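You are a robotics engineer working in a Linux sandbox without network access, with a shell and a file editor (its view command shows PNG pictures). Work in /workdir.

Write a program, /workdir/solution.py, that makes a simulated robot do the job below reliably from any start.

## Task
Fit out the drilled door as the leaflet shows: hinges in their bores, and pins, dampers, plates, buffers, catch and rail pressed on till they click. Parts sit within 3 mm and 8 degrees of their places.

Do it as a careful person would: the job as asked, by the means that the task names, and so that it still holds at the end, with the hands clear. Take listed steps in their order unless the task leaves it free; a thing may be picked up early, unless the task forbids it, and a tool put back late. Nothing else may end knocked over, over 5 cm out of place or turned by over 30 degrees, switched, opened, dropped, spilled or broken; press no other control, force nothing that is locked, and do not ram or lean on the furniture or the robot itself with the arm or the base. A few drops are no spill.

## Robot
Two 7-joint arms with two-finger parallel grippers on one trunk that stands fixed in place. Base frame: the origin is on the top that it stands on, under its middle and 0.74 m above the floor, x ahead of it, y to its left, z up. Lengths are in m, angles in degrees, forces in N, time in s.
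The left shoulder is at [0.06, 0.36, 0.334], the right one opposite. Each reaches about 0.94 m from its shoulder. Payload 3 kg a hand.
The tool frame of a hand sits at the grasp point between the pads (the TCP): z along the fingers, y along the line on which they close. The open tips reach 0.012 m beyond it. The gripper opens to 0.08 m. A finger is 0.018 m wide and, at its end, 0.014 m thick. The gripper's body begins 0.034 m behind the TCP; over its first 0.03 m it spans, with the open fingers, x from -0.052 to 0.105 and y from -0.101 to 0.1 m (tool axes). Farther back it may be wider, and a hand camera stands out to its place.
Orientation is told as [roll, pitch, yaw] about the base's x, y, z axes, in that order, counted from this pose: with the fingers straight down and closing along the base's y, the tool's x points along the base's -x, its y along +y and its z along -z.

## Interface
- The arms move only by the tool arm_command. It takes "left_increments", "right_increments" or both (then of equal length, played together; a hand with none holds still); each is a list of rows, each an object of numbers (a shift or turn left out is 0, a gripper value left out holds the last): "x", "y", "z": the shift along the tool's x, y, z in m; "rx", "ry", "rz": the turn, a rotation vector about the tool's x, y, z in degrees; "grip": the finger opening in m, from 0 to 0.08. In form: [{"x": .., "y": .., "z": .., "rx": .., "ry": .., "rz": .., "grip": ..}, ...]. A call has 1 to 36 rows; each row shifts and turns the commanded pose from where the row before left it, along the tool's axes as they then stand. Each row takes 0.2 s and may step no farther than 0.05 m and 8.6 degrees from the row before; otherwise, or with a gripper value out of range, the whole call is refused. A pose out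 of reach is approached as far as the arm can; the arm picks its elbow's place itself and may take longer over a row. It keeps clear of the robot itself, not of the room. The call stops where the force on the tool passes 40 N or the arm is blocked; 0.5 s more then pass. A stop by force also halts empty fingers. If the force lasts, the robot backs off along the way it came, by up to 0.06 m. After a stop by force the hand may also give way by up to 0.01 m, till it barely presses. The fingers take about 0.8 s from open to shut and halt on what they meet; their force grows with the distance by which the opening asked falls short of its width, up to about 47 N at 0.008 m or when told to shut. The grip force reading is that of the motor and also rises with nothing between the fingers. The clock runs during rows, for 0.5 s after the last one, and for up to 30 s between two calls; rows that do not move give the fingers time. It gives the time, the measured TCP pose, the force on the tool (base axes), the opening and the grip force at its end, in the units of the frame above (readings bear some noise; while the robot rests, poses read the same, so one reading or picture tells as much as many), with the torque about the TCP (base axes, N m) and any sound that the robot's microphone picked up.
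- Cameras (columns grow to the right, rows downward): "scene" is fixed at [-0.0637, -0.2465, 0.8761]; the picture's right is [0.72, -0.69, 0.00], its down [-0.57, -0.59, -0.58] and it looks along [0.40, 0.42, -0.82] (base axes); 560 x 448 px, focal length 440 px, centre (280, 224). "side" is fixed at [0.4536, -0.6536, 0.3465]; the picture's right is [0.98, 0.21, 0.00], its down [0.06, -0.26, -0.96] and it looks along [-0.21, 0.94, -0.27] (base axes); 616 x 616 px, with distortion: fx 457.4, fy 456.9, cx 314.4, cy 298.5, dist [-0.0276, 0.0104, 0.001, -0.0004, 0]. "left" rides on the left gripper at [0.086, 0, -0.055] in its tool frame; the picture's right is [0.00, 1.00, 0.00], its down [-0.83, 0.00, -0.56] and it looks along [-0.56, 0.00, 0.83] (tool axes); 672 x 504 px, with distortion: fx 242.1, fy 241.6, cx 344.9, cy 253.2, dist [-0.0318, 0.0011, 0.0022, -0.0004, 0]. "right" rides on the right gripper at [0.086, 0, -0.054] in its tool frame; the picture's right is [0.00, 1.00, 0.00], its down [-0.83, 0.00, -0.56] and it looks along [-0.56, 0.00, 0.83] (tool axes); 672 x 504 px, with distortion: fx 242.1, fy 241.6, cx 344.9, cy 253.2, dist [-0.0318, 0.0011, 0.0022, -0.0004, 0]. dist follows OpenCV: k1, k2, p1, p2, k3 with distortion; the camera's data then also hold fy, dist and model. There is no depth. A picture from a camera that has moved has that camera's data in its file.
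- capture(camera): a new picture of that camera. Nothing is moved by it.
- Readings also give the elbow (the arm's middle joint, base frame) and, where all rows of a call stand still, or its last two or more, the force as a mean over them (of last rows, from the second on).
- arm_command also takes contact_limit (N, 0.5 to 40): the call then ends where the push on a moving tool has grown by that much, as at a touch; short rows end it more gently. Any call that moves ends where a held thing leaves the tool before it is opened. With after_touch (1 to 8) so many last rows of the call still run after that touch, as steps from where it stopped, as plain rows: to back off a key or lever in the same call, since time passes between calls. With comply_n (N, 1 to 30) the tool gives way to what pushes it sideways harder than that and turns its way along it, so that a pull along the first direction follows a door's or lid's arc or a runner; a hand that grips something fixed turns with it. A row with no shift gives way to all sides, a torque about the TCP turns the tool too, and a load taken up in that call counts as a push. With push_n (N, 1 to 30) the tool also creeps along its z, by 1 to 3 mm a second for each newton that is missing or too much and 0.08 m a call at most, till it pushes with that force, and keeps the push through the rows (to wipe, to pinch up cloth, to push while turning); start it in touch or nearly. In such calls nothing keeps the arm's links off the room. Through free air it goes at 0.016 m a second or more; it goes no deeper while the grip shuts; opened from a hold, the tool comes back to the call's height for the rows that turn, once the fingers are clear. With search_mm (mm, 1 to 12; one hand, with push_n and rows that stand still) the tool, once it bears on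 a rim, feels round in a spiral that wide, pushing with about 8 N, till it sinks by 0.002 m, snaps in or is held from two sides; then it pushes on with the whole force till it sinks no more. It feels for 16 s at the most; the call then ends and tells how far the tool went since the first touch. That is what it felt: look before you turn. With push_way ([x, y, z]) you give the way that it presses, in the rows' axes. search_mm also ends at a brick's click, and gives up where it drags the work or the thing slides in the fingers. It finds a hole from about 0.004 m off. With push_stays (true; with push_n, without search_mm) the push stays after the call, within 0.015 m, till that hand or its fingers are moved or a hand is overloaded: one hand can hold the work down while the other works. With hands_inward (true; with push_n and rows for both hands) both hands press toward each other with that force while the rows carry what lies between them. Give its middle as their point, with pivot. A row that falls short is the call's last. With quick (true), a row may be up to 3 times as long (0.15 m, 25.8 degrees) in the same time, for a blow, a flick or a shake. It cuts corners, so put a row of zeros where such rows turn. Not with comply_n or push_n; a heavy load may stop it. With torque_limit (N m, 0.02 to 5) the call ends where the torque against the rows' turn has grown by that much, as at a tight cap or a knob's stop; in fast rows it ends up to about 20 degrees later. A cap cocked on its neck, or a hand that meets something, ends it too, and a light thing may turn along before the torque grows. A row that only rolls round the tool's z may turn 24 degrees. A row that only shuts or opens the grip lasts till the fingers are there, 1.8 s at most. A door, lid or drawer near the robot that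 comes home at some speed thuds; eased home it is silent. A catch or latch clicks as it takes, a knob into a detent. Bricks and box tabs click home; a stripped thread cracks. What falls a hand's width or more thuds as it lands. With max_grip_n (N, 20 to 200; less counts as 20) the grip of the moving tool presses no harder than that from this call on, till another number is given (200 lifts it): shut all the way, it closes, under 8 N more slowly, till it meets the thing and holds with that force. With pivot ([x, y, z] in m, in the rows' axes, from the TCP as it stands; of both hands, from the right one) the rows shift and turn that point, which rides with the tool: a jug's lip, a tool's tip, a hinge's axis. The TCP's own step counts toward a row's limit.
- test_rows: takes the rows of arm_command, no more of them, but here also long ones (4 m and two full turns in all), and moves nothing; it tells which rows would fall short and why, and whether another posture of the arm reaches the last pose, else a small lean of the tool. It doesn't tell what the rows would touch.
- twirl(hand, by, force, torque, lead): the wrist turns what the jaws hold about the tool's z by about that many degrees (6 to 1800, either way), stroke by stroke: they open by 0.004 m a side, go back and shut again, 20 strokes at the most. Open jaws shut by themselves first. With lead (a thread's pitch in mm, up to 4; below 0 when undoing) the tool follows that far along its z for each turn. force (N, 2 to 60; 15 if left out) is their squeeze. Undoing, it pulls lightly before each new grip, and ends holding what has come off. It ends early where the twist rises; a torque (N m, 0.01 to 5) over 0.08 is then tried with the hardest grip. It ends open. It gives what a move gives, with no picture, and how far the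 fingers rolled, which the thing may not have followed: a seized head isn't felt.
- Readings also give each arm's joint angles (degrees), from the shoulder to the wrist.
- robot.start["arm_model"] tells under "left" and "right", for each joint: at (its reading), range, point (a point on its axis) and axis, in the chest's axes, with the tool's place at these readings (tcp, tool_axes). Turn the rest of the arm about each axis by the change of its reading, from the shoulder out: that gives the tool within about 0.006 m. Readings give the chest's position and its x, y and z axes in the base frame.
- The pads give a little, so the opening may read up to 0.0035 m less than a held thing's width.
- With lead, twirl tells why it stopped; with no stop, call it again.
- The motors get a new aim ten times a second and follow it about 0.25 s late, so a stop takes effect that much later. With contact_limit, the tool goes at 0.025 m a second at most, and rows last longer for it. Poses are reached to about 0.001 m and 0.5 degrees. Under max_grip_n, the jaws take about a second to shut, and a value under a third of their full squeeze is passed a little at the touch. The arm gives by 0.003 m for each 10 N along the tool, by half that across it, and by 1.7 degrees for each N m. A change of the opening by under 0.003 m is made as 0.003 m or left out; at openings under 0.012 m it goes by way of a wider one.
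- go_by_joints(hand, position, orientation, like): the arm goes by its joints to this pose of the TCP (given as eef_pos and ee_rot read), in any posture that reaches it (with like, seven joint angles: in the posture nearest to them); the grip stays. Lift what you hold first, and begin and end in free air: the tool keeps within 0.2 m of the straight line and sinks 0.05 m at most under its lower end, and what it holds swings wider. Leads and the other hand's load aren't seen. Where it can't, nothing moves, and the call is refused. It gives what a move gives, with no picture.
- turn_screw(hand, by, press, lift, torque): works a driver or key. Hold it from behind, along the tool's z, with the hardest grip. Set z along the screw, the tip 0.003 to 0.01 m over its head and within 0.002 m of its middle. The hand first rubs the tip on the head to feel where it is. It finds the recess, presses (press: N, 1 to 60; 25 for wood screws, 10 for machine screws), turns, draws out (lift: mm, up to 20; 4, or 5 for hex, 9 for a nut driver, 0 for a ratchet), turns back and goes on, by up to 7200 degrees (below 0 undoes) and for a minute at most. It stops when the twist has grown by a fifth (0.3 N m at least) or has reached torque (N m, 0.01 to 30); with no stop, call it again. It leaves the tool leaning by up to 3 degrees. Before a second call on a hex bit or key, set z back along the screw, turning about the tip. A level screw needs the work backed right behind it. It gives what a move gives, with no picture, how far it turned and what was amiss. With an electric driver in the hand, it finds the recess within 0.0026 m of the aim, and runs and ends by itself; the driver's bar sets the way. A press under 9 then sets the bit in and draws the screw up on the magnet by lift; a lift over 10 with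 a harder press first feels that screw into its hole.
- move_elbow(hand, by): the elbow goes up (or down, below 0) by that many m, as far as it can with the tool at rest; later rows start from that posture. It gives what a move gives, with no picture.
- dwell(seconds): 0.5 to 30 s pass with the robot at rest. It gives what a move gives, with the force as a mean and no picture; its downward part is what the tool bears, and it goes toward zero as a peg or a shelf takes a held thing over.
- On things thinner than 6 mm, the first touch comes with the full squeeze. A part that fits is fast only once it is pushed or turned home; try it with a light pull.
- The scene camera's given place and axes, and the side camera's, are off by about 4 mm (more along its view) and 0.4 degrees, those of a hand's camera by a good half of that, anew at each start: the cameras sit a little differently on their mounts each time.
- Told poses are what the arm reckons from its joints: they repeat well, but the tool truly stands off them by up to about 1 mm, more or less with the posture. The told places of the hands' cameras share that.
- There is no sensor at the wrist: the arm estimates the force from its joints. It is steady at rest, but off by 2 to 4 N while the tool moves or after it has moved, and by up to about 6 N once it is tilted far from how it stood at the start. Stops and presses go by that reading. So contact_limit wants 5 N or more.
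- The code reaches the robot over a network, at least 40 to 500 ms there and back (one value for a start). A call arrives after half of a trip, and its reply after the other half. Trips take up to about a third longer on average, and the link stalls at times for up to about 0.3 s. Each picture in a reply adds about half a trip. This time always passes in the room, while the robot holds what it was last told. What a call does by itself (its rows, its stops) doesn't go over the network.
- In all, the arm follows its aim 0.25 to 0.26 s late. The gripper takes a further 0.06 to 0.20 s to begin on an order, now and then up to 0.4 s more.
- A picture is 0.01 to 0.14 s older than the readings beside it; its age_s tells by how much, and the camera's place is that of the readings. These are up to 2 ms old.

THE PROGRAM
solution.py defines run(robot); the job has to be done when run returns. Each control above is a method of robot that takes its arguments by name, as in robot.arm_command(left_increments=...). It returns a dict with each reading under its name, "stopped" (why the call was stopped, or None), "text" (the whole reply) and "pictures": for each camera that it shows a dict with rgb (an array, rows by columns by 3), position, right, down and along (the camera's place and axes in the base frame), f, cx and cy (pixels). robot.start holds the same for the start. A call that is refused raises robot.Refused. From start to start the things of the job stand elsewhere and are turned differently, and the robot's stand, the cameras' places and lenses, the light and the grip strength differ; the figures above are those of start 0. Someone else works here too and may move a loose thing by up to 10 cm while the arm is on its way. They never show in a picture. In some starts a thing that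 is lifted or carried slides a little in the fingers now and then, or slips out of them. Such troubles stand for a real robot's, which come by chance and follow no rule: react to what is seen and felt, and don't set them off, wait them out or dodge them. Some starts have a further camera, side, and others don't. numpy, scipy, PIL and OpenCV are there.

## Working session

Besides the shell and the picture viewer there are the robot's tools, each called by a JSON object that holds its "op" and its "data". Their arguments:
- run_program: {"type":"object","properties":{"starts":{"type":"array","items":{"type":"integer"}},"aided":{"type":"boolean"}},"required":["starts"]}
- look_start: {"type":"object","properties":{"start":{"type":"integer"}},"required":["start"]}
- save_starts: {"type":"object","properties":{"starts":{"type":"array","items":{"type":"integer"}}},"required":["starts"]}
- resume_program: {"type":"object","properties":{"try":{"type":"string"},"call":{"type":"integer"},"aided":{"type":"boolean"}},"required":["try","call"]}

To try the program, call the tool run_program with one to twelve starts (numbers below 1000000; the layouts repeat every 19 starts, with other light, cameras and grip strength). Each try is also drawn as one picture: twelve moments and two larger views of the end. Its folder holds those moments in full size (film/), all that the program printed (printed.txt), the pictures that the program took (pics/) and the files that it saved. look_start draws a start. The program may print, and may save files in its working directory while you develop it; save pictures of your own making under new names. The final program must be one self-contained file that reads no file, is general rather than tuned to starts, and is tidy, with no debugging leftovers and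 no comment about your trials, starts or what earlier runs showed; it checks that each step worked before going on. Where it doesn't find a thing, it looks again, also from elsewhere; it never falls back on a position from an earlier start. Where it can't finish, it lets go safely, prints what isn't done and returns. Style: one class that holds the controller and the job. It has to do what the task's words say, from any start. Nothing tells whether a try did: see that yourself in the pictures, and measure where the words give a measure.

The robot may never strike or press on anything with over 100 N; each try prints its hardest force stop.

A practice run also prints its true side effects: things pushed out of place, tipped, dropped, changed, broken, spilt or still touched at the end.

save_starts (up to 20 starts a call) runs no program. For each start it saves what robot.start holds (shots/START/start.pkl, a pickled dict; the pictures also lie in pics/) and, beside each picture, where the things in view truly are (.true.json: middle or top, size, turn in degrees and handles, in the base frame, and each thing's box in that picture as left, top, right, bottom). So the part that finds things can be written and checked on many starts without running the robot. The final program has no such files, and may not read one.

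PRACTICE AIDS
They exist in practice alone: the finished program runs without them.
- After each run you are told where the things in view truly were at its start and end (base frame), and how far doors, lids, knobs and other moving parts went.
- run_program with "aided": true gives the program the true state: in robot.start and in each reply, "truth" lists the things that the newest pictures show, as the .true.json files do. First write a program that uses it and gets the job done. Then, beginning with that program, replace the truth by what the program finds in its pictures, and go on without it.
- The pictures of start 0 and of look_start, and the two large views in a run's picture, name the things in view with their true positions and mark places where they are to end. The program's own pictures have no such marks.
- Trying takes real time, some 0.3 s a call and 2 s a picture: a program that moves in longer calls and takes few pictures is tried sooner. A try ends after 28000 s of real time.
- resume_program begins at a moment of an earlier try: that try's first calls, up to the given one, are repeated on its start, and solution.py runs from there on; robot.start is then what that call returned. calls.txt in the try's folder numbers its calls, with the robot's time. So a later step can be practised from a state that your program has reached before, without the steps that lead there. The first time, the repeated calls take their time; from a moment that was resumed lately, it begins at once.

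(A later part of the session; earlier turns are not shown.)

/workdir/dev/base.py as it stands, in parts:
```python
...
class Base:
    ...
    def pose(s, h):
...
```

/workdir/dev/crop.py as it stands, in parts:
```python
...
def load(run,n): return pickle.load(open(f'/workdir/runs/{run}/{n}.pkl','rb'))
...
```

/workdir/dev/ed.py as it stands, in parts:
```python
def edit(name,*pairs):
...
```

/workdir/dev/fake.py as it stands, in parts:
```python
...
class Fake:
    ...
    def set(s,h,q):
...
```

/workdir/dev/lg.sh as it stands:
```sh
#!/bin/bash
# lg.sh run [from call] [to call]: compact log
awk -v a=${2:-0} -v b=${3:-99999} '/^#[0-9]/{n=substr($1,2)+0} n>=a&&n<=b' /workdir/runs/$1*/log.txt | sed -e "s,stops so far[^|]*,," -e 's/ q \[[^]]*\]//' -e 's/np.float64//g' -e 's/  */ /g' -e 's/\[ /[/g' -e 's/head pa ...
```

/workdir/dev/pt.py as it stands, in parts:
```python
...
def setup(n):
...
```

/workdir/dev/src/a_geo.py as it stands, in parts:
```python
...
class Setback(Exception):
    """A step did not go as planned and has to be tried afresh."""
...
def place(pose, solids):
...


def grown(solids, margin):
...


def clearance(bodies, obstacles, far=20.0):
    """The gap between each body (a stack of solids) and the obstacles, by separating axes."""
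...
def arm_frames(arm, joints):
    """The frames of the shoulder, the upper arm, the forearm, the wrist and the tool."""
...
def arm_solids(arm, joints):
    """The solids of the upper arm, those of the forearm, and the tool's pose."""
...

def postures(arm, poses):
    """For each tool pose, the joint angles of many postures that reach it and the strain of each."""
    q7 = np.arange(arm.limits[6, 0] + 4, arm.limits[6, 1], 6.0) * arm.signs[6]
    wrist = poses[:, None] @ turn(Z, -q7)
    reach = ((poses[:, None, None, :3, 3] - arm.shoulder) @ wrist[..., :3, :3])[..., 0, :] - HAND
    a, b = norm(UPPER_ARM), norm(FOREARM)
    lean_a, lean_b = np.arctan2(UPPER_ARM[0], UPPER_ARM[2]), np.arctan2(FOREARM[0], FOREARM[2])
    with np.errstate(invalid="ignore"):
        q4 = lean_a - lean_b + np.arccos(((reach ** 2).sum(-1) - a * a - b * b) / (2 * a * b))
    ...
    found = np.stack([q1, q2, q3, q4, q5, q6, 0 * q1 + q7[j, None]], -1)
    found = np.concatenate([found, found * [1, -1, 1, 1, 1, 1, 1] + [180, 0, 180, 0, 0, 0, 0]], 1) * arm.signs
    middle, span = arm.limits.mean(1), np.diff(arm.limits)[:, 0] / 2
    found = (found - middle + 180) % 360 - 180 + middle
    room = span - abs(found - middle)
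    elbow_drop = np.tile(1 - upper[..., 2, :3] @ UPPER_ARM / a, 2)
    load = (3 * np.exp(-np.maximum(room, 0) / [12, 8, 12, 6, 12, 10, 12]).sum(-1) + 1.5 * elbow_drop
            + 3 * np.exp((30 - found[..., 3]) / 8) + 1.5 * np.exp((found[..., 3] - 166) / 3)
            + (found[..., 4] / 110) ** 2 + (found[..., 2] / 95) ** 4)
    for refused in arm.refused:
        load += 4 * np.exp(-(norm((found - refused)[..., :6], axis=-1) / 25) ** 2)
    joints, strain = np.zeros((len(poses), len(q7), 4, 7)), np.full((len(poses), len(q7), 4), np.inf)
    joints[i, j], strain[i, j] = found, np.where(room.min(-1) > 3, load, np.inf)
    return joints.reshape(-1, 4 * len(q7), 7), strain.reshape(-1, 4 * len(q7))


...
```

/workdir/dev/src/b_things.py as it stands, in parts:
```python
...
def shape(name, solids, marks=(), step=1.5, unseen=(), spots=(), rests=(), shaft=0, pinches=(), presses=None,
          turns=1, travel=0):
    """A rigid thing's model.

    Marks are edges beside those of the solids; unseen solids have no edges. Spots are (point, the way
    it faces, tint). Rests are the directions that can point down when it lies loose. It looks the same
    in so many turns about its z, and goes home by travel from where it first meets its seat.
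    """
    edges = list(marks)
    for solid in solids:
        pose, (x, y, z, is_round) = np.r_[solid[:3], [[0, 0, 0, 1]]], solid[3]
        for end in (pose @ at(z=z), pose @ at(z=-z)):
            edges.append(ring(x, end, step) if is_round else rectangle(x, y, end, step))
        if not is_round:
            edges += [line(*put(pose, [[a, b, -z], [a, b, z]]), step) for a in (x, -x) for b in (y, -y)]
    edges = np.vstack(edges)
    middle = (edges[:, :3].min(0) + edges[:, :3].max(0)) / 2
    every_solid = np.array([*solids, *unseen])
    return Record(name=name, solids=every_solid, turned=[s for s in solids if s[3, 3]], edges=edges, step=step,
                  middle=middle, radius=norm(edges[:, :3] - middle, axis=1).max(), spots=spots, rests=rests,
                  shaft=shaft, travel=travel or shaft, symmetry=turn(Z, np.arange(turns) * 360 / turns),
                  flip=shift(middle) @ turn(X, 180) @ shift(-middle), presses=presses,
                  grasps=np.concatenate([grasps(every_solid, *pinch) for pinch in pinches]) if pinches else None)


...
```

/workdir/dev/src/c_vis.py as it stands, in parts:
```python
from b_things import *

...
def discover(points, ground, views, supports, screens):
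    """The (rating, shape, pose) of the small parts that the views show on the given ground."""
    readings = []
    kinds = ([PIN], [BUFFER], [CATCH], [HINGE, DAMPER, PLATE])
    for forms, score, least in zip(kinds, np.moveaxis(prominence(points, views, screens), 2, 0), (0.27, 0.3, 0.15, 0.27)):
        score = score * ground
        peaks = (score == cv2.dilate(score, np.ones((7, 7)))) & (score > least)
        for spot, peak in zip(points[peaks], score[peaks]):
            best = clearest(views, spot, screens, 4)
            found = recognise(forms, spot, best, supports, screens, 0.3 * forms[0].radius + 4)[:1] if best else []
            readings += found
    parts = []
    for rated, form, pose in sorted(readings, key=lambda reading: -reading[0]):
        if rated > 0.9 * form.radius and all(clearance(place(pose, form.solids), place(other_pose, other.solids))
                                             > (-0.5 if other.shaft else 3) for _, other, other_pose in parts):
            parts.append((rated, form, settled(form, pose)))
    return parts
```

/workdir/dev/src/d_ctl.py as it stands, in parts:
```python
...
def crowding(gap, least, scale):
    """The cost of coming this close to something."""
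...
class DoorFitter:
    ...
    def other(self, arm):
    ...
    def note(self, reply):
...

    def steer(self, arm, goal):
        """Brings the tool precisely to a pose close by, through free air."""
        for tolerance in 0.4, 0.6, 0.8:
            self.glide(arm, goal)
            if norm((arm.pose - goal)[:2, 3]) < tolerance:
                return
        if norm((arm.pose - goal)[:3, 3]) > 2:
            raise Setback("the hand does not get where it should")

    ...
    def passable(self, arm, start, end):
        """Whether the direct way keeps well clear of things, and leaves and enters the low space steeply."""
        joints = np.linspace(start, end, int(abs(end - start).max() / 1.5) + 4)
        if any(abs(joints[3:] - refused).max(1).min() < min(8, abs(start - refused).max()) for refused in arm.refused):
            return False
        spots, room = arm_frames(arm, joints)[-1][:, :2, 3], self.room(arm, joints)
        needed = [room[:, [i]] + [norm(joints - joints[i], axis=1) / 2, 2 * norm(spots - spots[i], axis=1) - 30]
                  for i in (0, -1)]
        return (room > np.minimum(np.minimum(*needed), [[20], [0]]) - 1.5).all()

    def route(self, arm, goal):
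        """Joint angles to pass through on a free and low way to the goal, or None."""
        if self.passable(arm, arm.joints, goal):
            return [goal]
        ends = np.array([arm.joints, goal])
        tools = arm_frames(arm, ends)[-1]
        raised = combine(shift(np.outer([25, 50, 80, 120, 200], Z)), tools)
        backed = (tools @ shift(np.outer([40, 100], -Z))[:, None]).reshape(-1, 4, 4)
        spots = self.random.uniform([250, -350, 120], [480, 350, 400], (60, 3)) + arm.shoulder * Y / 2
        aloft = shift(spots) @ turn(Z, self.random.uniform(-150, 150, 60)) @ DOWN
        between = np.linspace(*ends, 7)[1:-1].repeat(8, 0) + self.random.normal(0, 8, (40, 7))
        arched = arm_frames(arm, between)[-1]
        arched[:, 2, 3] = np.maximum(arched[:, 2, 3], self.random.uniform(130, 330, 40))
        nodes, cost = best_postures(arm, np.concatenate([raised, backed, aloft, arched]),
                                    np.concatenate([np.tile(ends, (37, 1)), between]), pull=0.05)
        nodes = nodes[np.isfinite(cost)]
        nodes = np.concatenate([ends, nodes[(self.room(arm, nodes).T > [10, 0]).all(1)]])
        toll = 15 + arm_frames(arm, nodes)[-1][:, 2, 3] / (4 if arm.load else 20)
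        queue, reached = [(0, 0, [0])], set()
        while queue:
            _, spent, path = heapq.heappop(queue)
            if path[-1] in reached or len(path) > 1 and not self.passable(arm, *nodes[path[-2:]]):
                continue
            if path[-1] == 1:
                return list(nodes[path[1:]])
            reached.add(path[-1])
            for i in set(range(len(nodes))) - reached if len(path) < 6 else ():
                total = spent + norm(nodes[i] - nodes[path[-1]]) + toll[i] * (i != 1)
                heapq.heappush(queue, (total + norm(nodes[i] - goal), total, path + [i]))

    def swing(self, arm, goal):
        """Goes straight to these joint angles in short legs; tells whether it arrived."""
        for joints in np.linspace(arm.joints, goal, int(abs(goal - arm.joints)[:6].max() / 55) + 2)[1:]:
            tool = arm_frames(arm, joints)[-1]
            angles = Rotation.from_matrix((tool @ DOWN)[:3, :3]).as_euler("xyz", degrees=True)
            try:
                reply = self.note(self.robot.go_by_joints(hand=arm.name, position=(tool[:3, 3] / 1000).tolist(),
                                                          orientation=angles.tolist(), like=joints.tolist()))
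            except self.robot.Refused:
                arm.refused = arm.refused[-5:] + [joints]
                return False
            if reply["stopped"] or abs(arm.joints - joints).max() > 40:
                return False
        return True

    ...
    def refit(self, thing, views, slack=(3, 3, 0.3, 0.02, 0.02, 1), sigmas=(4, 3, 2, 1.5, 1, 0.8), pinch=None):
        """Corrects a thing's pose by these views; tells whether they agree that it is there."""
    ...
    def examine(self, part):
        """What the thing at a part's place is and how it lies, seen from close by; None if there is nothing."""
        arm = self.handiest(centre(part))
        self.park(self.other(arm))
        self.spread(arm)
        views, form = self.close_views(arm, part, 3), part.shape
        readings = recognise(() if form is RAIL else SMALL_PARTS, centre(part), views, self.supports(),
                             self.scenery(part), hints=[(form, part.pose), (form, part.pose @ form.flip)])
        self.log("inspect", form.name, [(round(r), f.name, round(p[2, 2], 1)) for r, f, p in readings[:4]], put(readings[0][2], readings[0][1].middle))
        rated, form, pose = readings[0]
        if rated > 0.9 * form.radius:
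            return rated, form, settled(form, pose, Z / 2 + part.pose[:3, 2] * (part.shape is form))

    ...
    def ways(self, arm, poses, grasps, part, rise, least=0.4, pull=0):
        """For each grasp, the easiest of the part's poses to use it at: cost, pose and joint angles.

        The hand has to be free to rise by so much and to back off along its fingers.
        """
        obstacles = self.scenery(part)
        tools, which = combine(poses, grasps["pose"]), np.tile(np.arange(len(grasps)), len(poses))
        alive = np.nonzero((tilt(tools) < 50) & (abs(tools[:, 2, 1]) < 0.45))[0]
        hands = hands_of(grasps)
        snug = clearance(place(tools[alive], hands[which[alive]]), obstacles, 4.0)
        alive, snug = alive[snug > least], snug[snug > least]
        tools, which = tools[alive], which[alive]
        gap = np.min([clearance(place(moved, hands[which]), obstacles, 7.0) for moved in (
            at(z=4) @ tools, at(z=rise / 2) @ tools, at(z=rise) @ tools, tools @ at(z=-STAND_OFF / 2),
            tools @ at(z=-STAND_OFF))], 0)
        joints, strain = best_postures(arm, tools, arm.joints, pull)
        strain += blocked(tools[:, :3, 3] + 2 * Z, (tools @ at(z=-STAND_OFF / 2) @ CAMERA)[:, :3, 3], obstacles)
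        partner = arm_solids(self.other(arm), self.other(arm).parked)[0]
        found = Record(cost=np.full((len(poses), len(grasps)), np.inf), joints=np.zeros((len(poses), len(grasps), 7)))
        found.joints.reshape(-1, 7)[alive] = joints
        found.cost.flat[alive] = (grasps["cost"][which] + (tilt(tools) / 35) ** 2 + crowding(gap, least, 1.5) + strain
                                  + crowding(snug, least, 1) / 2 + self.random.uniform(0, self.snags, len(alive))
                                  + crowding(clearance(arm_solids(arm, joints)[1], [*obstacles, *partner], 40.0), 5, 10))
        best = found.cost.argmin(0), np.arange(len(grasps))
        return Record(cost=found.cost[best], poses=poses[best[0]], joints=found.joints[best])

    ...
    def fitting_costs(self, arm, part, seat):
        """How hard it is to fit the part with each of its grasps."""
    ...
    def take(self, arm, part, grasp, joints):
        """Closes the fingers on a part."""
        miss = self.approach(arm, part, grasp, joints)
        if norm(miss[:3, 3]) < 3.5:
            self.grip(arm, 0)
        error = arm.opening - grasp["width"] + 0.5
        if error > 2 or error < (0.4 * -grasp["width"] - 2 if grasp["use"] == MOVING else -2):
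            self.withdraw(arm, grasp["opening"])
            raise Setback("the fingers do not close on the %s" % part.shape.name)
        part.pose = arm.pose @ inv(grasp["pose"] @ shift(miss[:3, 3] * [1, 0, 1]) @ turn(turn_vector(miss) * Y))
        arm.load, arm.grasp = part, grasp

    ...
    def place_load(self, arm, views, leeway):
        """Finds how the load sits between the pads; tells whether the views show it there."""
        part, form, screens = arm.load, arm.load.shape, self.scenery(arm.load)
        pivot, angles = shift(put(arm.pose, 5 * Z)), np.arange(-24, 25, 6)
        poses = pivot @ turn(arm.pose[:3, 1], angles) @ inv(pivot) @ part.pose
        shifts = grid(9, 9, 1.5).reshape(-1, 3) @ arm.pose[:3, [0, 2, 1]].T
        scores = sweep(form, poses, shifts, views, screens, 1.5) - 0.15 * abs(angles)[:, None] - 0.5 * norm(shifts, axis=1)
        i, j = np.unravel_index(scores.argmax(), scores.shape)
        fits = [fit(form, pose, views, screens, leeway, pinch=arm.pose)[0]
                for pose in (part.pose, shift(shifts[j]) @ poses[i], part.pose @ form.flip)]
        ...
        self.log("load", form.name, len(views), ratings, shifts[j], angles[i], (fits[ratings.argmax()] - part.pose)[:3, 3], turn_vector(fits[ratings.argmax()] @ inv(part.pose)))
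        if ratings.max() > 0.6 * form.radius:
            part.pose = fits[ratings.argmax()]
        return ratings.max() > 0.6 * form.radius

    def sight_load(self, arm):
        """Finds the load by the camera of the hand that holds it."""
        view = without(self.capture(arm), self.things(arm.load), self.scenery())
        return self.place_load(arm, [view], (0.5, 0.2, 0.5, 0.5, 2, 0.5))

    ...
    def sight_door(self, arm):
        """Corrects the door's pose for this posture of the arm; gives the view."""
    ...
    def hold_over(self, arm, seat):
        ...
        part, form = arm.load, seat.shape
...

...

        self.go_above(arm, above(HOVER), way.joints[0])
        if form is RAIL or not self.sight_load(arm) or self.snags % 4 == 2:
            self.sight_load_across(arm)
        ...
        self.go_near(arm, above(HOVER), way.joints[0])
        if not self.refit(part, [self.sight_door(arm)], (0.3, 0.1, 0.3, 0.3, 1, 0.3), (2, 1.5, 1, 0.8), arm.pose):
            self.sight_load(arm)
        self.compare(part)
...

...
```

```bash
cd /workdir/dev; cat pt.py; cat vt2.py | head -60; cat fake.py | head -40
```

```text
"""offline planner test on true layouts"""
from vt2 import *
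from fake import Fake
def truepose(t,rng):
    f=NAMES[t['name']]; c=np.array(t['centre'])*1000
    if t['tilt']<5: T=turn(Z,t['yaw']+90)
    elif t['tilt']>170: T=turn(X,180)
    elif f.shaft: T=turn(Z,t['yaw'])@turn(Y,90)
    elif t['tilt']>80:
        down={'hinge':[1,0,.035],'damper':[Y,X,-Y][rng.integers(3)] if c[2]%9>1.5 and c[2]%9<2.5 else X,'plate':X}[f.name]
        T=np.eye(4); T[:3,:3]=Rotation.align_vectors([-Z],[down])[0].as_matrix(); T=turn(Z,t['yaw'])@T
    else: T=turn(X,t['tilt']*(-1 if c[1]>400 else 1))@turn(Z,t['yaw']+90)
    return shift(c)@T@shift(-f.middle)
def setup(n):
    fk=Fake(n); c=Dev(Spy(fk)); c.save=False; fk.c.arms=c.arms; fk.arm={a.name:a for a in c.arms}; c.log=lambda *a,**k:0
    y0,W=nominal(n); c.board,c.door,c.leaflet=W[:3]; c.add_part(RAIL,W[3].pose,0); rng=np.random.default_rng(n)
    for t in layout(n):
        if t['name'] in NAMES and t['name']!='glove rail': c.add_part(NAMES[t['name']],truepose(t,rng),50)
    c.unknown=ceiling(88)
    return c
if __name__=='__main__':
  for n in map(int,sys.argv[1:]):
    c=setup(n); print('==',n)
    for st in [c.seats]:
        for seat in st:
            L=[p for p in c.parts if p.shape is seat.shape and not p.seat]
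            if not L: continue
            p=L[0]; t0=time.time(); out=[]; c.log=lambda *a,**k:out.append(a)
            try: pl=c.plan(p,seat); r='%s %s %.1f tilt %.0f w%.1f'%(pl.arm.name,'MPFD'[pl.use],pl.cost,tilt(p.pose@pl.grasp['pose']),pl.grasp['width'])
            except Setback as e: r=str(e)
            print('%-7s %s t%3.0f  %-32s %.0fs '%(p.shape.name,centre(p).round(),180-tilt(p.pose),r,time.time()-t0),' '.join('%s%s%.0f'%x for x in out[0][2]),flush=True)
            p.seat=seat; seat.part=p; p.pose=c.target(seat)
from dv import *
from vt import overlay,zoom,rect,grid as mont,desc,solids_of
from lay import layout
import glob
def load(run,sel=None):
    R=glob.glob(f'/workdir/runs/{run}*')[0]; D=[]
    for f in sorted(glob.glob(R+'/v*.pkl')):
        n=int(f.split('/v')[-1][:-4])
        if isinstance(sel,(list,range,tuple)) and n not in sel: continue
        d=pickle.load(open(f,'rb')); d['n']=n
        if callable(sel) and not sel(d): continue
        D.append(d)
    return D
def view(d):
    v=make_view(d['pic'],d['corr'],d['screens']); v.n=d['n']; return v
def things(d): return [Record(shape=SH[n],pose=p) for n,p in d['things']]
def nominal(n):
    T=layout(n%19); y0=[t for t in T if t['name']=='glove rail'][0]['centre'][1]*1000+315
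    lf=[t for t in T if t['name']=='door leaflet'][0]
    return y0,[Record(shape=BOARD,pose=at(310,y0,9)),Record(shape=DOOR,pose=at(290,y0,27)),Record(shape=LEAFLET,pose=at(lf['centre'][0]*1000,lf['centre'][1]*1000)@turn(Z,lf['yaw']+90)@at(-100)),Record(shape=RAIL,pose=at(310,y0-315,14)@turn(Z,90))]
"""kinematic stand-in for dry runs"""
from devkit import *
from d_ctl import *
class Fake:
    class Refused(Exception): pass
    def __init__(s,n):
        s.start=pickle.load(open(f'/workdir/shots/{n}/start.pkl','rb')); s.start['truth']=json.load(open(f'/workdir/shots/{n}/pics/000_scene.true.json'))['things']
        s.r=dict(s.start); s.r['text']=''; s.c=DoorFitter(s); s.arm={a.name:a for a in s.c.arms}
    def set(s,h,q):
        T=arm_frames(s.arm[h],q)[-1]; s.r[h+'_joint angles']=list(q); s.r[h+'_eef_pos']=list(T[:3,3]/1000); s.r[h+'_ee_rot']=list(Rotation.from_matrix((T@DOWN)[:3,:3]).as_euler('xyz',degrees=True)); s.c.note(s.r); return dict(s.r)
    def go_by_joints(s,hand,position,orientation,like): return s.set(hand,np.array(like))
    def arm_command(s,**kw):
        h='left' if 'left_increments' in kw else 'right'; a=s.arm[h]; T=a.pose
        for w in kw[h+'_increments']:
            T=T@shift([w.get(k,0)*1000 for k in 'xyz'])@turn([w.get('r'+k,0) for k in 'xyz'])
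            if 'grip' in w: s.r[h+'_finger_gap']=w['grip']
        return s.set(h,best_postures(a,T[None],a.joints,.1)[0][0])
    def capture(s,camera):
        p=dict(s.start['pictures'][camera]); C=s.arm[camera].pose@CAMERA; p.update(position=C[:3,3]/1000,right=C[:3,0],down=C[:3,1],along=C[:3,2]); return dict(pictures={camera:p})
```

```bash
cd /workdir/dev; cat > pk.py <<'E'
from pt import *
for n in range(19):
    c=setup(n); out=[]
    for si in (10,11):
        seat=c.seats[si]; p=[p for p in c.parts if p.shape is BUFFER][0]
        for q1 in (-45,-85):
            for a in c.arms: a.parked[0]=q1
            out.append('/'.join('%4.1f'%c.fitting_costs(a,p,seat).min() for a in c.arms))
    print(n,c.door.pose[:2,3],out)
E
python3 pk.py
```

```text
0 [290. 195.] [' 5.8/ inf', ' 5.8/ 6.0', ' 1.7/ 1.2', ' 1.7/ 1.2']
1 [290. 195.] [' 5.8/ inf', ' 5.8/ 6.0', ' 1.7/ 1.2', ' 1.7/ 1.2']
2 [290.  -5.] [' 3.0/ 1.3', ' 3.0/ 1.3', ' 1.3/ 3.2', ' 1.3/ 3.2']
3 [ 290. -105.] [' 1.9/ 1.2', ' 1.9/ 1.2', ' 2.3/ 4.6', ' 1.5/ 4.6']
4 [290.  45.] [' 3.7/ 1.4', ' 3.7/ 1.4', ' 1.2/ 2.6', ' 1.2/ 2.6']
5 [290. 195.] [' 5.8/ inf', ' 5.8/ 6.0', ' 1.7/ 1.2', ' 1.7/ 1.2']
6 [290.  95.] [' 4.3/ 2.2', ' 4.3/ 1.5', ' 1.2/ 2.0', ' 1.2/ 2.0']
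7 [290.  45.] [' 3.7/ 1.4', ' 3.7/ 1.4', ' 1.2/ 2.6', ' 1.2/ 2.6']
8 [290.  95.] [' 4.3/ 2.2', ' 4.3/ 1.5', ' 1.2/ 2.0', ' 1.2/ 2.0']
9 [290. 195.] [' 5.8/ inf', ' 5.8/ 6.0', ' 1.7/ 1.2', ' 1.7/ 1.2']
10 [290.  95.] [' 4.3/ 2.2', ' 4.3/ 1.5', ' 1.2/ 2.0', ' 1.2/ 2.0']
11 [290. 195.] [' 5.8/ inf', ' 5.8/ 5.9', ' 1.7/ 1.2', ' 1.7/ 1.2']
12 [290.  95.] [' 4.3/ 2.2', ' 4.3/ 1.5', ' 1.2/ 2.0', ' 1.2/ 2.0']
13 [290. 195.] [' 5.8/ inf', ' 5.8/ 6.0', ' 1.7/ 1.2', ' 1.7/ 1.2']
14 [290.  95.] [' 4.3/ 2.2', ' 4.3/ 1.5', ' 1.2/ 2.0', ' 1.2/ 2.0']
15 [290.  95.] [' 4.3/ 2.2', ' 4.3/ 1.5', ' 1.2/ 2.0', ' 1.2/ 2.0']
16 [290.  95.] [' 4.3/ 2.2', ' 4.3/ 1.5', ' 1.2/ 2.0', ' 1.2/ 2.0']
17 [290.  95.] [' 4.3/ 2.2', ' 4.3/ 1.5', ' 1.2/ 2.0', ' 1.2/ 2.0']
18 [290.  95.] [' 4.3/ 2.2', ' 4.3/ 1.5', ' 1.2/ 2.0', ' 1.2/ 2.0']
```

```bash
cd /workdir/dev; W=200 ./lg.sh 017_start16 746 812 | grep -v "J err\|view"; W=200 ./lg.sh 017_start16 834 930 | grep -v "J err\|view"
```

```text
#747 t1442 L [0.7 -0.1 -47.7] x4 -> [199.2 -60.3 114.8] [-0.1 0.9 -165.1] F [0. -0.4 0.3] gap 19.9 
#748 t1444 L [0 0 0] x1 [80.0] -> [199.1 -60.2 114.9] [-0.1 0.9 -165.1] F [0. -0.5 0.4] gap 80.1 
 inspect catch [(46, 'catch', (1.0)), (46, 'catch', (1.0)), (2, 'catch', (-1.0)), (-1, 'catch', (-1.0))] [126.3 -249.4 11.4]
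 TRUTH catch [127. -249. 11.] yaw 18.0 tilt 0 mine-true [-0.7 -0.4 0.4] my tilt 0 yaw -90
 plans catch [('l', 'M', 26.7), ('r', 'M', 26.2), ('l', 'M', 25.6), ('r', 'M', 25.1)]
#760 t1473 R [0 0 0] x1 [23.5] -> [335.2 -635.7 381.9] [-0.1 0.1 -44.8] F [1.2 2.8 1.7] gap 23.2 
#764 t1482 R [-28.9 1.9 61.1] x5 -> [119.9 -220.3 43.6] [5.2 45.3 109.4] F [1.8 0.2 0.4] gap 23.2 
 refit catch [-0.2 0.3 -0.1] [0. -0. -0.] 83.86 91.86
#766 t1484 R [-0.9 0.1 20.3] x2 -> [123.4 -233.4 28.7] [5. 44.9 109.2] F [1.8 0. -1.3] gap 23.2 
#767 t1485 R [0.2 0.8 0.2] x1 -> [122.2 -234.3 28.6] [4.9 44.8 109.2] F [1.7 0.6 -1. ] gap 23.2 
#768 t1486 R [-0.1 -0.6 -0.3] x1 -> [123.2 -233.4 29.3] [5.2 45.4 109.4] F [0.3 0.7 -1.3] gap 23.2 
#769 t1489 R [-0.2 0.6 14.6] x8 {cl: 6} -> [124.1 -242.7 19.5] [4.7 44.9 109.4] F [1.3 0.9 -0.4] gap 23.2 
 reached [-0.3 0.5 -1.1] [0.4 -0.1 -0.1]
#770 t1490 R [0 0 0] x1 [0.0] -> [124. -242.6 19.5] [4.7 44.9 109.4] F [1. 1. -0.5] gap 16.8 
#771 t1491 R [21.2 1.7 -21.2] x7 -> [124. -242.6 19.5] [4.7 44.9 109.4] F [1. 1. -0.6] gap 16.8 right hand out of reach, approached as far as the arm can: row 1 (row 1: the arm would meet the robot's 
 CHECKPOINT 771
#772 t1493 R [6.2 0.5 -94. ] x5 -> [110.4 -182. 90.8] [4.7 44.9 109.4] F [2.4 0. -0.6] gap 16.8 
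#777 t1506 R [-45.6 -7.2 21.7] x4 -> [309. 97.7 62.4] [5.1 44.9 154.4] F [-0.7 1.7 -0.4] gap 16.8 
#778 t1510 R [-14.7 -1.7 14.7] x21 {cl: 5} -> [308.8 98.3 46.7] [5.1 44.9 154.4] F [0.8 0.4 1. ] gap 16.8 | row 19 (right hand): TOUCH
#779 t1512 R [0 0 0] x1 [24.3] -> [308.8 98.3 46.6] [5.1 44.9 154.4] F [0.9 0.4 0.1] gap 24.9 
#780 t1513 R [-0. 0. -35.] x3 -> [287.8 111.9 71.5] [5.1 44.9 154.4] F [0.9 1. -1.3] gap 24.9 
 CHECKPOINT 780
#781 t1515 R [30.7 2.7 -30.7] x3 -> [287.9 111.6 112.6] [5.1 44.9 154.4] F [2.4 0.7 -1.3] gap 24.9 
#782 t1516 R [0 0 0] x1 [80.0] -> [287.9 111.7 112.4] [5.1 44.9 154.4] F [2.6 0.4 -1.5] gap 80.1 
 inspect catch [(65, 'catch', (1.0)), (65, 'catch', (1.0)), (11, 'catch', (1.0)), (9, 'catch', (1.0))] [314.5 94.9 38.4]
 TRUTH catch [315. 95. 38.] yaw 63.0 tilt 0 mine-true [-0.5 -0.1 0.4] my tilt 0 yaw -45
 plans catch [('l', 'F', 4.6), ('l', 'M', 27.9), ('r', 'F', 2.7), ('r', 'M', 27.8)]
#792 t1534 R [0 0 0] x1 [25.0] -> [316. 130.6 108.5] [-0.8 -18.9 -164.6] F [-0.5 0.1 0.5] gap 24.4 
#795 t1540 R [0.7 0. 15.6] x2 -> [314.4 94.5 88.3] [-0.3 0. 104.9] F [-0.3 1.9 1.4] gap 24.4 
 refit catch [-0.3 0.1 -0.5] [0. -0. 0.] 90.88 130.74
#797 t1542 R [-0.5 0.2 21.1] x2 -> [314.3 94.4 66.8] [0.4 0. 105. ] F [0.2 1.2 2. ] gap 24.4 
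#798 t1543 R [-0.6 0. -0.4] x1 -> [314.1 95.4 68. ] [-0.1 0.1 104.9] F [0.5 0.7 1.6] gap 24.4 
#799 t1545 R [0.4 0.1 14.8] x8 {cl: 6} -> [314.4 94.6 52.6] [-0.1 0.1 105. ] F [0.2 2.3 0.3] gap 24.4 
 reached [0.4 -0.1 0.6] [0.1 0.1 -0.1]
#800 t1546 R [0 0 0] x1 [0.0] -> [314.3 94.8 53.4] [-0.1 0.1 105. ] F [0. 2.4 2.4] gap 15.4 
#801 t1548 R [0 0 0] x1 [25.0] -> [314.3 94.6 52.4] [-0.1 0.1 105. ] F [0.2 1.7 1.5] gap 25.5 
#802 t1549 R [0. -0. -35.] x3 -> [314.4 93.9 87.2] [-0.2 0.1 105. ] F [-0.2 1.1 0.9] gap 25.5 
 SETBACK the fingers do not close on the catch
 CHECKPOINT 802
#803 t1550 R [0. -0.1 -27.8] x2 -> [314.8 94.8 115.4] [-0.2 0.1 105. ] F [0.3 1.7 0.7] gap 25.5 
#804 t1552 R [0 0 0] x1 [80.0] -> [314.4 94.6 115.1] [-0.1 0.1 105. ] F [0.1 1.8 0.2] gap 80.1 
 inspect catch [(74, 'catch', (1.0)), (74, 'catch', (1.0)), (15, 'catch', (-0.0)), (11, 'catch', (0.0))] [313.8 94.5 38. ]
 TRUTH catch [314. 94. 38.] yaw 64.0 tilt 0 mine-true [-0.2 0.5 0. ] my tilt 0 yaw -45
 plans catch [('l', 'F', 4.7), ('l', 'M', 27.9), ('r', 'F', 2.8), ('r', 'M', 27.9)]
#811 t1565 R [0 0 0] x1 [25.0] -> [307.8 58.6 118.7] [10.6 -20.5 -169.8] F [1.7 0.2 0.5] gap 25.5 
#835 t1598 R [0.2 0.2 -47.5] x4 -> [202.2 95.5 115. ] [0.2 0.3 165. ] F [0.4 1.6 0.8] gap 24.6 
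#836 t1600 R [0 0 0] x1 [80.0] -> [202.3 95.5 114.8] [0.2 0.3 165. ] F [0.6 1.4 0.7] gap 79.8 
 inspect rail [(62, 'rail', (1.0)), (-15, 'rail', (-1.0))] [309.4 -218.9 40.1]
 SETBACK the rail is not where it was
 CHECKPOINT 842
 refit board [0.7 0.5 0. ] [-0. -0. -0.] 7180.24 9797.45
 refit door [0.1 -0.2 0. ] [0. 0. 0.] 1736.08 2429.25
 refit leaflet [0.1 -1.1 -0. ] [0. 0. 0.1] 854.45 2247.72
 found rail [309.9 -219.2 39.5] 0
 refit rail [0. -0.1 0.9] [-0.6 -0.1 0. ] 915.39 1702.22
 CHECKPOINT 850
 inspect rail [(114, 'rail', (1.0)), (-19, 'rail', (-1.0))] [310. -219.1 40.3]
 TRUTH rail [310. -220. 40.] yaw 0.0 tilt 0 mine-true [-0. 0.9 0.3] my tilt 0 yaw 0
 plans rail [('l', 'F', 3.2), ('l', 'M', 18.4), ('r', 'F', 4.0), ('r', 'M', 19.0)]
#859 t1645 L [0 0 0] x1 [19.0] -> [335.7 634.9 381.4] [0. 0.1 45. ] F [0. 0.2 1.3] gap 18.5 
#863 t1653 L [-2.7 -0.5 8.9] x1 -> [320. -219.5 96.3] [0. 15. 0.3] F [-0.5 -0.7 1.2] gap 18.5 
 refit rail [0.1 -0.4 -0.4] [0. 0.1 -0.6] 132.76 311.22
#865 t1655 L [-0.1 -0.1 20.7] x2 -> [315.1 -219.3 76.8] [0. 15. -0.2] F [0.5 -0.1 1.5] gap 18.5 
#866 t1656 L [0.2 -0.3 0.6] x1 -> [314.1 -220.3 75.7] [0. 15.5 -0.7] F [0.3 0.5 1. ] gap 18.5 
#867 t1657 L [-0.4 0.7 -0.7] x1 -> [315.2 -219.2 77. ] [0. 14.9 -0.2] F [0.5 0.5 1.1] gap 18.5 
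#868 t1659 L [0.3 -0.4 14.9] x8 {cl: 6} -> [310.9 -220. 62.2] [0. 15. -0.7] F [0.5 1. 1.4] gap 18.5 
 reached [0. -0.4 0.6] [-0. -0.1 0.3]
#869 t1660 L [0 0 0] x1 [0.0] -> [311. -220. 62.4] [0. 15. -0.7] F [0.5 0.7 1.5] gap 10.9 
#870 t1663 L [7.8 -0. -29. ] x7 -> [311. -220.3 91.6] [0. 15. -0.7] F [-0.2 0.3 -1. ] gap 10.9 
 CHECKPOINT 870
#871 t1664 L [12.5 -0. -46.7] x3 -> [311.3 -219.8 139.6] [0.1 15. -0.7] F [0.6 -0.2 -0.8] gap 10.9 
 load rail 1 [28. 26.7 -76.6] [-0. -0.8 2.9] 0 [-0.1 -1.5 1.9] [-0.4 -0.6 -0.1]
 SETBACK the rail is not seen between the fingers
 CHECKPOINT 876
 load rail 2 [46.2 42.2 -78.2] [-0. -0.4 1.5] 0 [-0.2 -0.1 -0.7] [1. 0.5 -1.3]
 SETBACK the rail is not seen between the fingers
 CHECKPOINT 887
 load rail 2 [43.7 41. -43.3] [-0. -0.4 1.5] 0 [0.2 -0.1 -0.7] [-0.6 -0.9 0.1]
 SETBACK the rail is not seen between the fingers
 CHECKPOINT 896
 load rail 2 [75.2 71.2 -49.2] [0. 0. 0.] 0 [1.5 0.3 -0.3] [-0.1 -1. -0.3]
 load rail 1 [72.1 54.8 40. ] [0. 5.5 -3.2] -18 [-0.9 -4.5 -0.4] [-5.3 -0.1 0. ]
 TRUTH rail [266. 94. 117.] yaw -90.0 tilt 2 mine-true [-0.2 -0.8 -0. ] my tilt 6 yaw -90
#919 t1769 L [-15.1 0.9 48.3] x4 -> [266.4 94.5 88.9] [-1.1 20.6 -90. ] F [-0.5 0.5 1.5] gap 10.9 
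 refit door [-1.6 -0.4 0. ] [-0. 0. -0.] 452.02 481.27
 refit rail [-0.2 0.1 -0.1] [0. -0. 0.2] 100.41 198.83
 TRUTH rail [267. 97. 66.] yaw -90.0 tilt 6 mine-true [-1.1 -1.2 -0.3] my tilt 0 yaw -90
#921 t1771 L [-3.9 -1.4 7.4] x1 -> [264.9 93. 81.2] [-1.1 20.1 -90.3] F [-0.8 1. 1.2] gap 10.9 
#922 t1772 L [0.2 -0. 0.7] x1 -> [265. 93.2 81. ] [-1.2 20.2 -90.3] F [-1.1 0.8 1.3] gap 10.9 
#923 t1775 L [-6. 0.2 17.4] x10 {cl: 8} -> [265.2 94.2 64.8] [-1.5 20.5 -90.4] F [-0.2 0.9 0.7] gap 10.9 | row 10 (left hand): TOUCH
 height 0.21 of 11
#924 t1777 L [0. 0. 0.] x8 {'push_n': 26, 'push_way': [-0.35, 0.02, 0.94]} -> [265.8 93.8 60.7] [-1.3 20.4 -90.3] F [-2.6 6.6 24.3] gap 10.9 heard: snap | 
 pushed -3.89 [0.9 0.4] 1
#925 t1779 L [0 0 0] x1 [18.4] -> [265.9 93.8 60.7] [-1.2 20.3 -90.3] F [-0.7 0.5 1.1] gap 18.8 
#926 t1781 L [0. 0. -35.] x3 -> [264.6 81.2 86.7] [-1.2 20.3 -90.3] F [-0.1 0.2 0.6] gap 18.8 
 refit door [0.1 -0.2 -0.3] [-0. 0. -0.] 414.91 443.98
 TRUTH rail [266. 95. 42.] yaw -90.0 tilt 0 mine-true [-1.5 -0.5 -0.9] my tilt 0 yaw -90
 SEATED rail True
 CHECKPOINT 927
#928 t1782 L [7. -0.4 -18.9] x2 -> [265.4 81.7 106.6] [-1.2 20.3 -90.3] F [-0.2 0.6 0.6] gap 18.8 
```

```bash
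cd /workdir/dev; cat t9.py | head -40; sed -n '/^#896/,/^#921/p' ../runs/017_start16/log.txt | grep "view\|load"; grep -h "load rail" -B1 ../runs/01[67]*/log.txt | cut -c1-120
```

```text
from vt2 import *
run=sys.argv[1]; name=sys.argv[2]; sel=eval(sys.argv[3]); half=int(sys.argv[4]) if len(sys.argv)>4 else 26
f=SH[name]; ims=[]
for d in load(run,sel):
    v=view(d); tr=[np.array(t['centre'])*1000 for t in d['truth'] or () if NAMES.get(t['name']) is f]
    mine=[p for n,p in d['things'] if n==name]
    axis=lambda c:norm(c-v.pose[:3,3])-0.8*(c-v.pose[:3,3])@v.pose[:3,2]
    p=d['load'][1] if d['load'] and d['load'][0]==name else min(mine,key=lambda p:axis(put(p,f.middle)),default=None)
    c=put(p,f.middle) if p is not None else min(tr,key=axis)
    im=zoom(v,c,half,320/2/half,[(f,p)] if p is not None and len(sys.argv)<6 else [])
    cv2.putText(im,'%d %s'%(d['n'],d['tag'][-18:]),(3,14),0,.5,(0,255,255)); ims.append(im)
mont(ims,5)
    view 47 fill_seats/insert/hold_over/sight_load
    load rail 1 [ 73.5  69.5 -27.8] [0. 0. 0.] 0 [ 0.   0.5 -0.1] [ 0.1  0.1 -0.3]
--
    view 36 fill_seats/insert/hold_over/sight_load
    load rail 1 [94.  68.4 59.6] [0. 0. 0.] -18 [ 0.  -1.9 -0.9] [-0.7  1.3 -0.4]
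--
    view 209 insert/hold_over/sight_load_across/close_views
    load rail 2 [68.9 65.7  2. ] [-0.   1.4  0.4] 0 [2.7 0.3 1.6] [-0.6 -2.5  0.2]
    view 210 fill_seats/insert/hold_over/sight_load
    load rail 1 [ 69.   66.4 -45.9] [-0.   0.4 -1.4] 0 [-0.5  1.  -1.2] [ 0.6 -0.1 -0.3]
--
    view 176 insert/hold_over/sight_load_across/close_views
    load rail 1 [ 28.   26.7 -76.6] [-0.  -0.8  2.9] 0 [-0.1 -1.5  1.9] [-0.4 -0.6 -0.1]
--
    view 178 insert/hold_over/sight_load_across/close_views
    load rail 2 [ 46.2  42.2 -78.2] [-0.  -0.4  1.5] 0 [-0.2 -0.1 -0.7] [ 1.   0.5 -1.3]
--
    view 180 insert/hold_over/sight_load_across/close_views
    load rail 2 [ 43.7  41.  -43.3] [-0.  -0.4  1.5] 0 [ 0.2 -0.1 -0.7] [-0.6 -0.9  0.1]
--
    view 182 insert/hold_over/sight_load_across/close_views
    load rail 2 [ 75.2  71.2 -49.2] [0. 0. 0.] 0 [ 1.5  0.3 -0.3] [-0.1 -1.  -0.3]
    view 183 fill_seats/insert/hold_over/sight_load
    load rail 1 [72.1 54.8 40. ] [ 0.   5.5 -3.2] -18 [-0.9 -4.5 -0.4] [-5.3 -0.1  0. ]
```

```bash
cd /workdir/dev; python3 t9.py 017_start16 rail "[176,177,178,179,180,181,182,183,184]" 110 2>&1 | tail -3
```

```text
(no output)
```

View /workdir/pics/a.png

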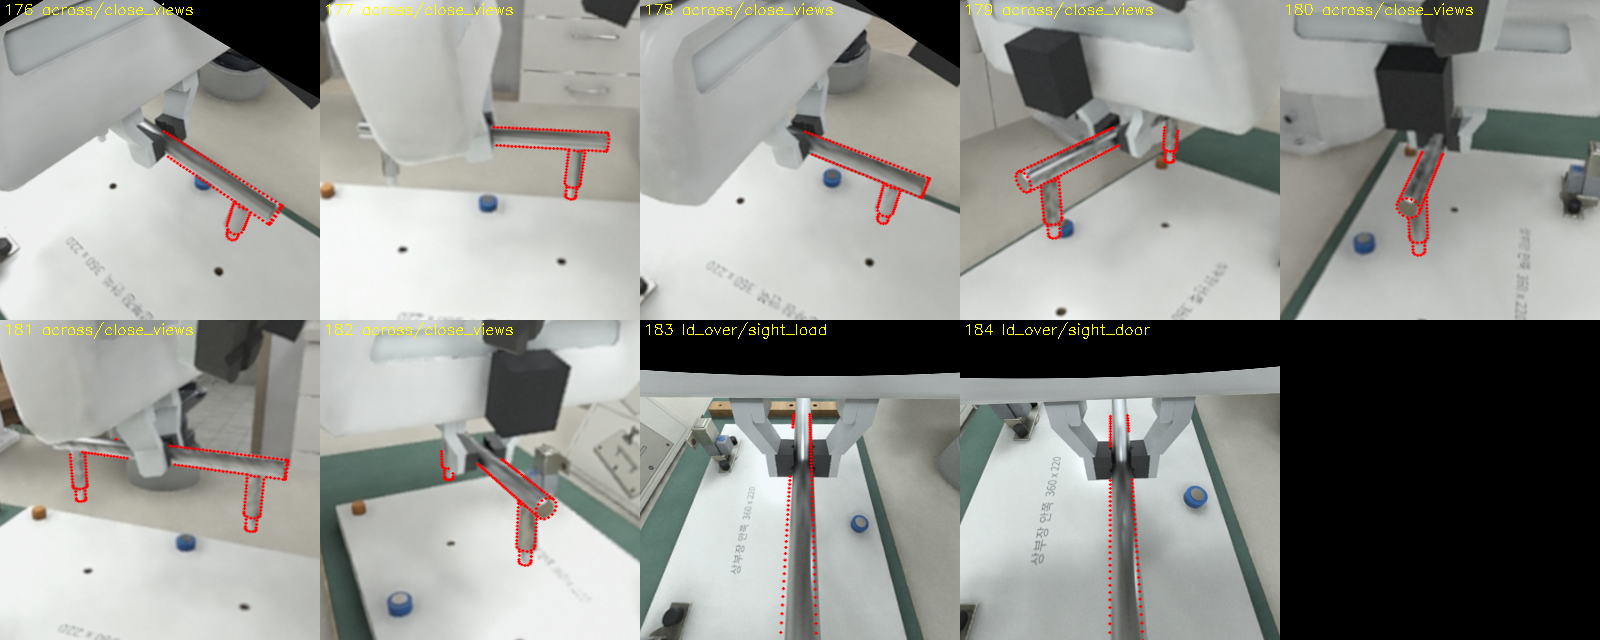

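```bash
cd /workdir/dev; cat ed.py; cp -r src src_017; python3 - <<'E'
from ed import *
edit('a_geo',
'''def postures(arm, poses):''','''def slackness(joints):
    """How far the wrist is from the posture in which it loses a freedom; the arm refuses to pass through there."""
    return np.hypot((abs(joints[..., 4]) - 90) / 2.5, joints[..., 5] + 9)


def postures(arm, poses):''',
'''+ (found[..., 4] / 110) ** 2 + (found[..., 2] / 95) ** 4)''',
'''+ (found[..., 4] / 105) ** 2 + (found[..., 2] / 95) ** 4 + 3 * np.exp(-(slackness(found) / 14) ** 2))''')
edit('b_things',
'''    return Record(name=name, solids=every_solid, turned=[s for s in solids if s[3, 3]], edges=edges, step=step,
                  middle=middle, radius=norm(edges[:, :3] - middle, axis=1).max(), spots=spots, rests=rests,
''','''    radius = norm(edges[:, :3] - middle, axis=1).max()
    return Record(name=name, solids=every_solid, turned=[s for s in solids if s[3, 3]], edges=edges, step=step,
                  middle=middle, radius=radius, evidence=0.9 * min(radius, 45), spots=spots, rests=rests,
''')
edit('c_vis','if rated > 0.9 * form.radius and','if rated > form.evidence and')
edit('d_ctl',
'''        if rated > 0.9 * form.radius:''','''        if rated > form.evidence:''',
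'''        if ratings.max() > 0.6 * form.radius:
            part.pose = fits[ratings.argmax()]
        return ratings.max() > 0.6 * form.radius
''','''        seen = ratings.max() > form.evidence * 2 / 3
        if seen:
            part.pose = fits[ratings.argmax()]
        return seen
''',
'''        """Finds the load by the camera of the hand that holds it."""
''','''        """Finds the load by the camera of the hand that holds it, from which the rail's bar hides its posts."""
        if arm.load.shape is RAIL:
            return False
''',
'if form is RAIL or not self.sight_load(arm) or self.snags % 4 == 2:','if not self.sight_load(arm) or self.snags % 4 == 2:',
'''        if not self.refit(part, [self.sight_door(arm)], (0.3, 0.1, 0.3, 0.3, 1, 0.3), (2, 1.5, 1, 0.8), arm.pose):
''','''        view = self.sight_door(arm)
        if form is not RAIL and not self.refit(part, [view], (0.3, 0.1, 0.3, 0.3, 1, 0.3), (2, 1.5, 1, 0.8), arm.pose):
''',
'''grasp["use"] == MOVING else -2):''','''grasp["use"] == MOVING else -3):''',
'''            raise Setback("the hand does not get where it should")''',
'''            self.shun(arm, arm.joints)
            raise Setback("the hand does not get where it should")''',
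'''                arm.refused = arm.refused[-5:] + [joints]
''','''                self.shun(arm, joints)
''',
'''    def steer(self, arm, goal):''','''    def shun(self, arm, joints):
        """Notes a posture that the arm will not take."""
        arm.refused = arm.refused[-5:] + [joints]

    def steer(self, arm, goal):''',
'''        spots, room = arm_frames(arm, joints)[-1][:, :2, 3], self.room(arm, joints)
''','''        if arm.balks < 2 and slackness(joints).min() < min(slackness(start) - 2, slackness(end) - 2, 17):
            return False
        spots, room = arm_frames(arm, joints)[-1][:, :2, 3], self.room(arm, joints)
''',
'''        nodes = nodes[np.isfinite(cost)]
''','''        nodes = np.concatenate([nodes[np.isfinite(cost)], np.linspace(*ends, 9)])
        bent = nodes[(nodes[:, 5] < 20) & (abs(nodes[:, 4]) > 60)]
        bent[:, 5] = 22
        nodes = np.concatenate([nodes[:-9], bent])
''',
'''        partner = arm_solids(self.other(arm), self.other(arm).parked)[0]
''','''        partner = grown(arm_solids(self.other(arm), self.other(arm).parked)[0], 9)
        limbs = np.concatenate([arm_solids(arm, joints)[1], place(tools, PALM[-1:])], 1)
''',
'''crowding(clearance(arm_solids(arm, joints)[1], [*obstacles, *partner], 40.0), 5, 10))''','''crowding(clearance(limbs, [*obstacles, *partner], 40.0), 5, 10))''')
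E
cat > rt2.py <<'E'
from pt import *
c=setup(0)
cases=[('left',[-33,6,38,158,148,-30,-159],[-1,-5,10,159,5,40,5]),('left',[-1,-5,10,159,5,40,5],[-33,6,38,158,148,-30,-159]),('right',[50,10,-50,160,-140,-28,-100],[20,0,0,150,0,40,0]),('right',[110,34,-67,130,-125,-25,-60],[30,10,0,130,0,45,30]),('left',[-46,5,60,155,145,-25,-100],[-45,-30,0,141,0,69,0])]
for h,p,q in cases:
    a=[a for a in c.arms if a.name==h][0]; o=c.other(a); c.robot._r.set(o.name,o.parked); c.robot._r.set(h,np.array(p,float)); c.note(c.robot._r.r)
    t=time.time(); r=c.route(a,np.array(q,float)); print(h,a.pose[:3,3],'%.1fs'%(time.time()-t))
    for n in r or (): print('   ',n.round().astype(int),arm_frames(a,n)[-1][:3,3])
E
python3 rt2.py; python3 pk.py | awk '!s[$3$4]++'
```

```text
def edit(name,*pairs):
    p='/workdir/dev/src/'+name; s=open(p).read()
    for a,b in zip(pairs[::2],pairs[1::2]):
        assert s.count(a)==1,(s.count(a),a)
        s=s.replace(a,b)
    open(p,'w').write(s)
def func(name,fname,text,indent=4):
    """replace (or delete, with text='') a whole def"""
    import re
    p='/workdir/dev/src/'+name; s=open(p).read(); pad=' '*indent
    m=re.search(r'^%sdef %s\(.*?(?=^\n+(?: {0,%d}\S)|\Z)'%(pad,fname,indent),s,re.S|re.M); assert m,fname
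    s=s[:m.start()]+text.lstrip('\n')+s[m.end():]
    open(p,'w').write(s)
left [262.2 424.9 119.7] 0.0s
    [ -1  -5  10 159   5  40   5] [388.2 305.8 124.4]
left [388.2 305.8 124.4] 0.0s
    [ -33    6   38  158  148  -30 -159] [262.2 424.9 119.7]
right [ 250.2 -276.1  102.7] 0.1s
    [  27   -8  -11  155 -144  -25  -55] [ 305.  -187.7  181.9]
    [ 20   0   0 150   0  40   0] [ 433.  -224.2  139.5]
right [345.9  -0.6 126.5] 0.1s
    [ 83   7 -36 138 -69  24 -43] [437.9  22.8 194.5]
    [ 30  10   0 130   0  45  30] [ 507.  -102.   175.8]
left [322.6 377.9 124.7] 0.0s
    [-45 -30   0 141   0  69   0] [335.7 635.5 381.2]
0 [290. 195.] [' 5.8/ inf', ' 5.8/ 6.0', ' 1.7/ 1.2', ' 1.7/ 1.2']
2 [290.  -5.] [' 3.0/ 1.3', ' 3.0/ 1.3', ' 1.3/ 3.2', ' 1.3/ 3.2']
3 [ 290. -105.] [' 1.9/ 1.2', ' 1.9/ 1.2', ' 2.3/ 4.6', ' 1.5/ 4.6']
4 [290.  45.] [' 3.7/ 1.4', ' 3.7/ 1.4', ' 1.2/ 2.6', ' 1.2/ 2.6']
6 [290.  95.] [' 4.3/ 2.2', ' 4.3/ 1.5', ' 1.2/ 2.0', ' 1.2/ 2.0']Traceback (most recent call last):
  File "<stdin>", line 2, in <module>
  File "/workdir/dev/ed.py", line 2, in edit
    p='/workdir/dev/src/'+name; s=open(p).read()
                                  ~~~~^^^
FileNotFoundError: [Errno 2] No such file or directory: '/workdir/dev/src/a_geo'
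```

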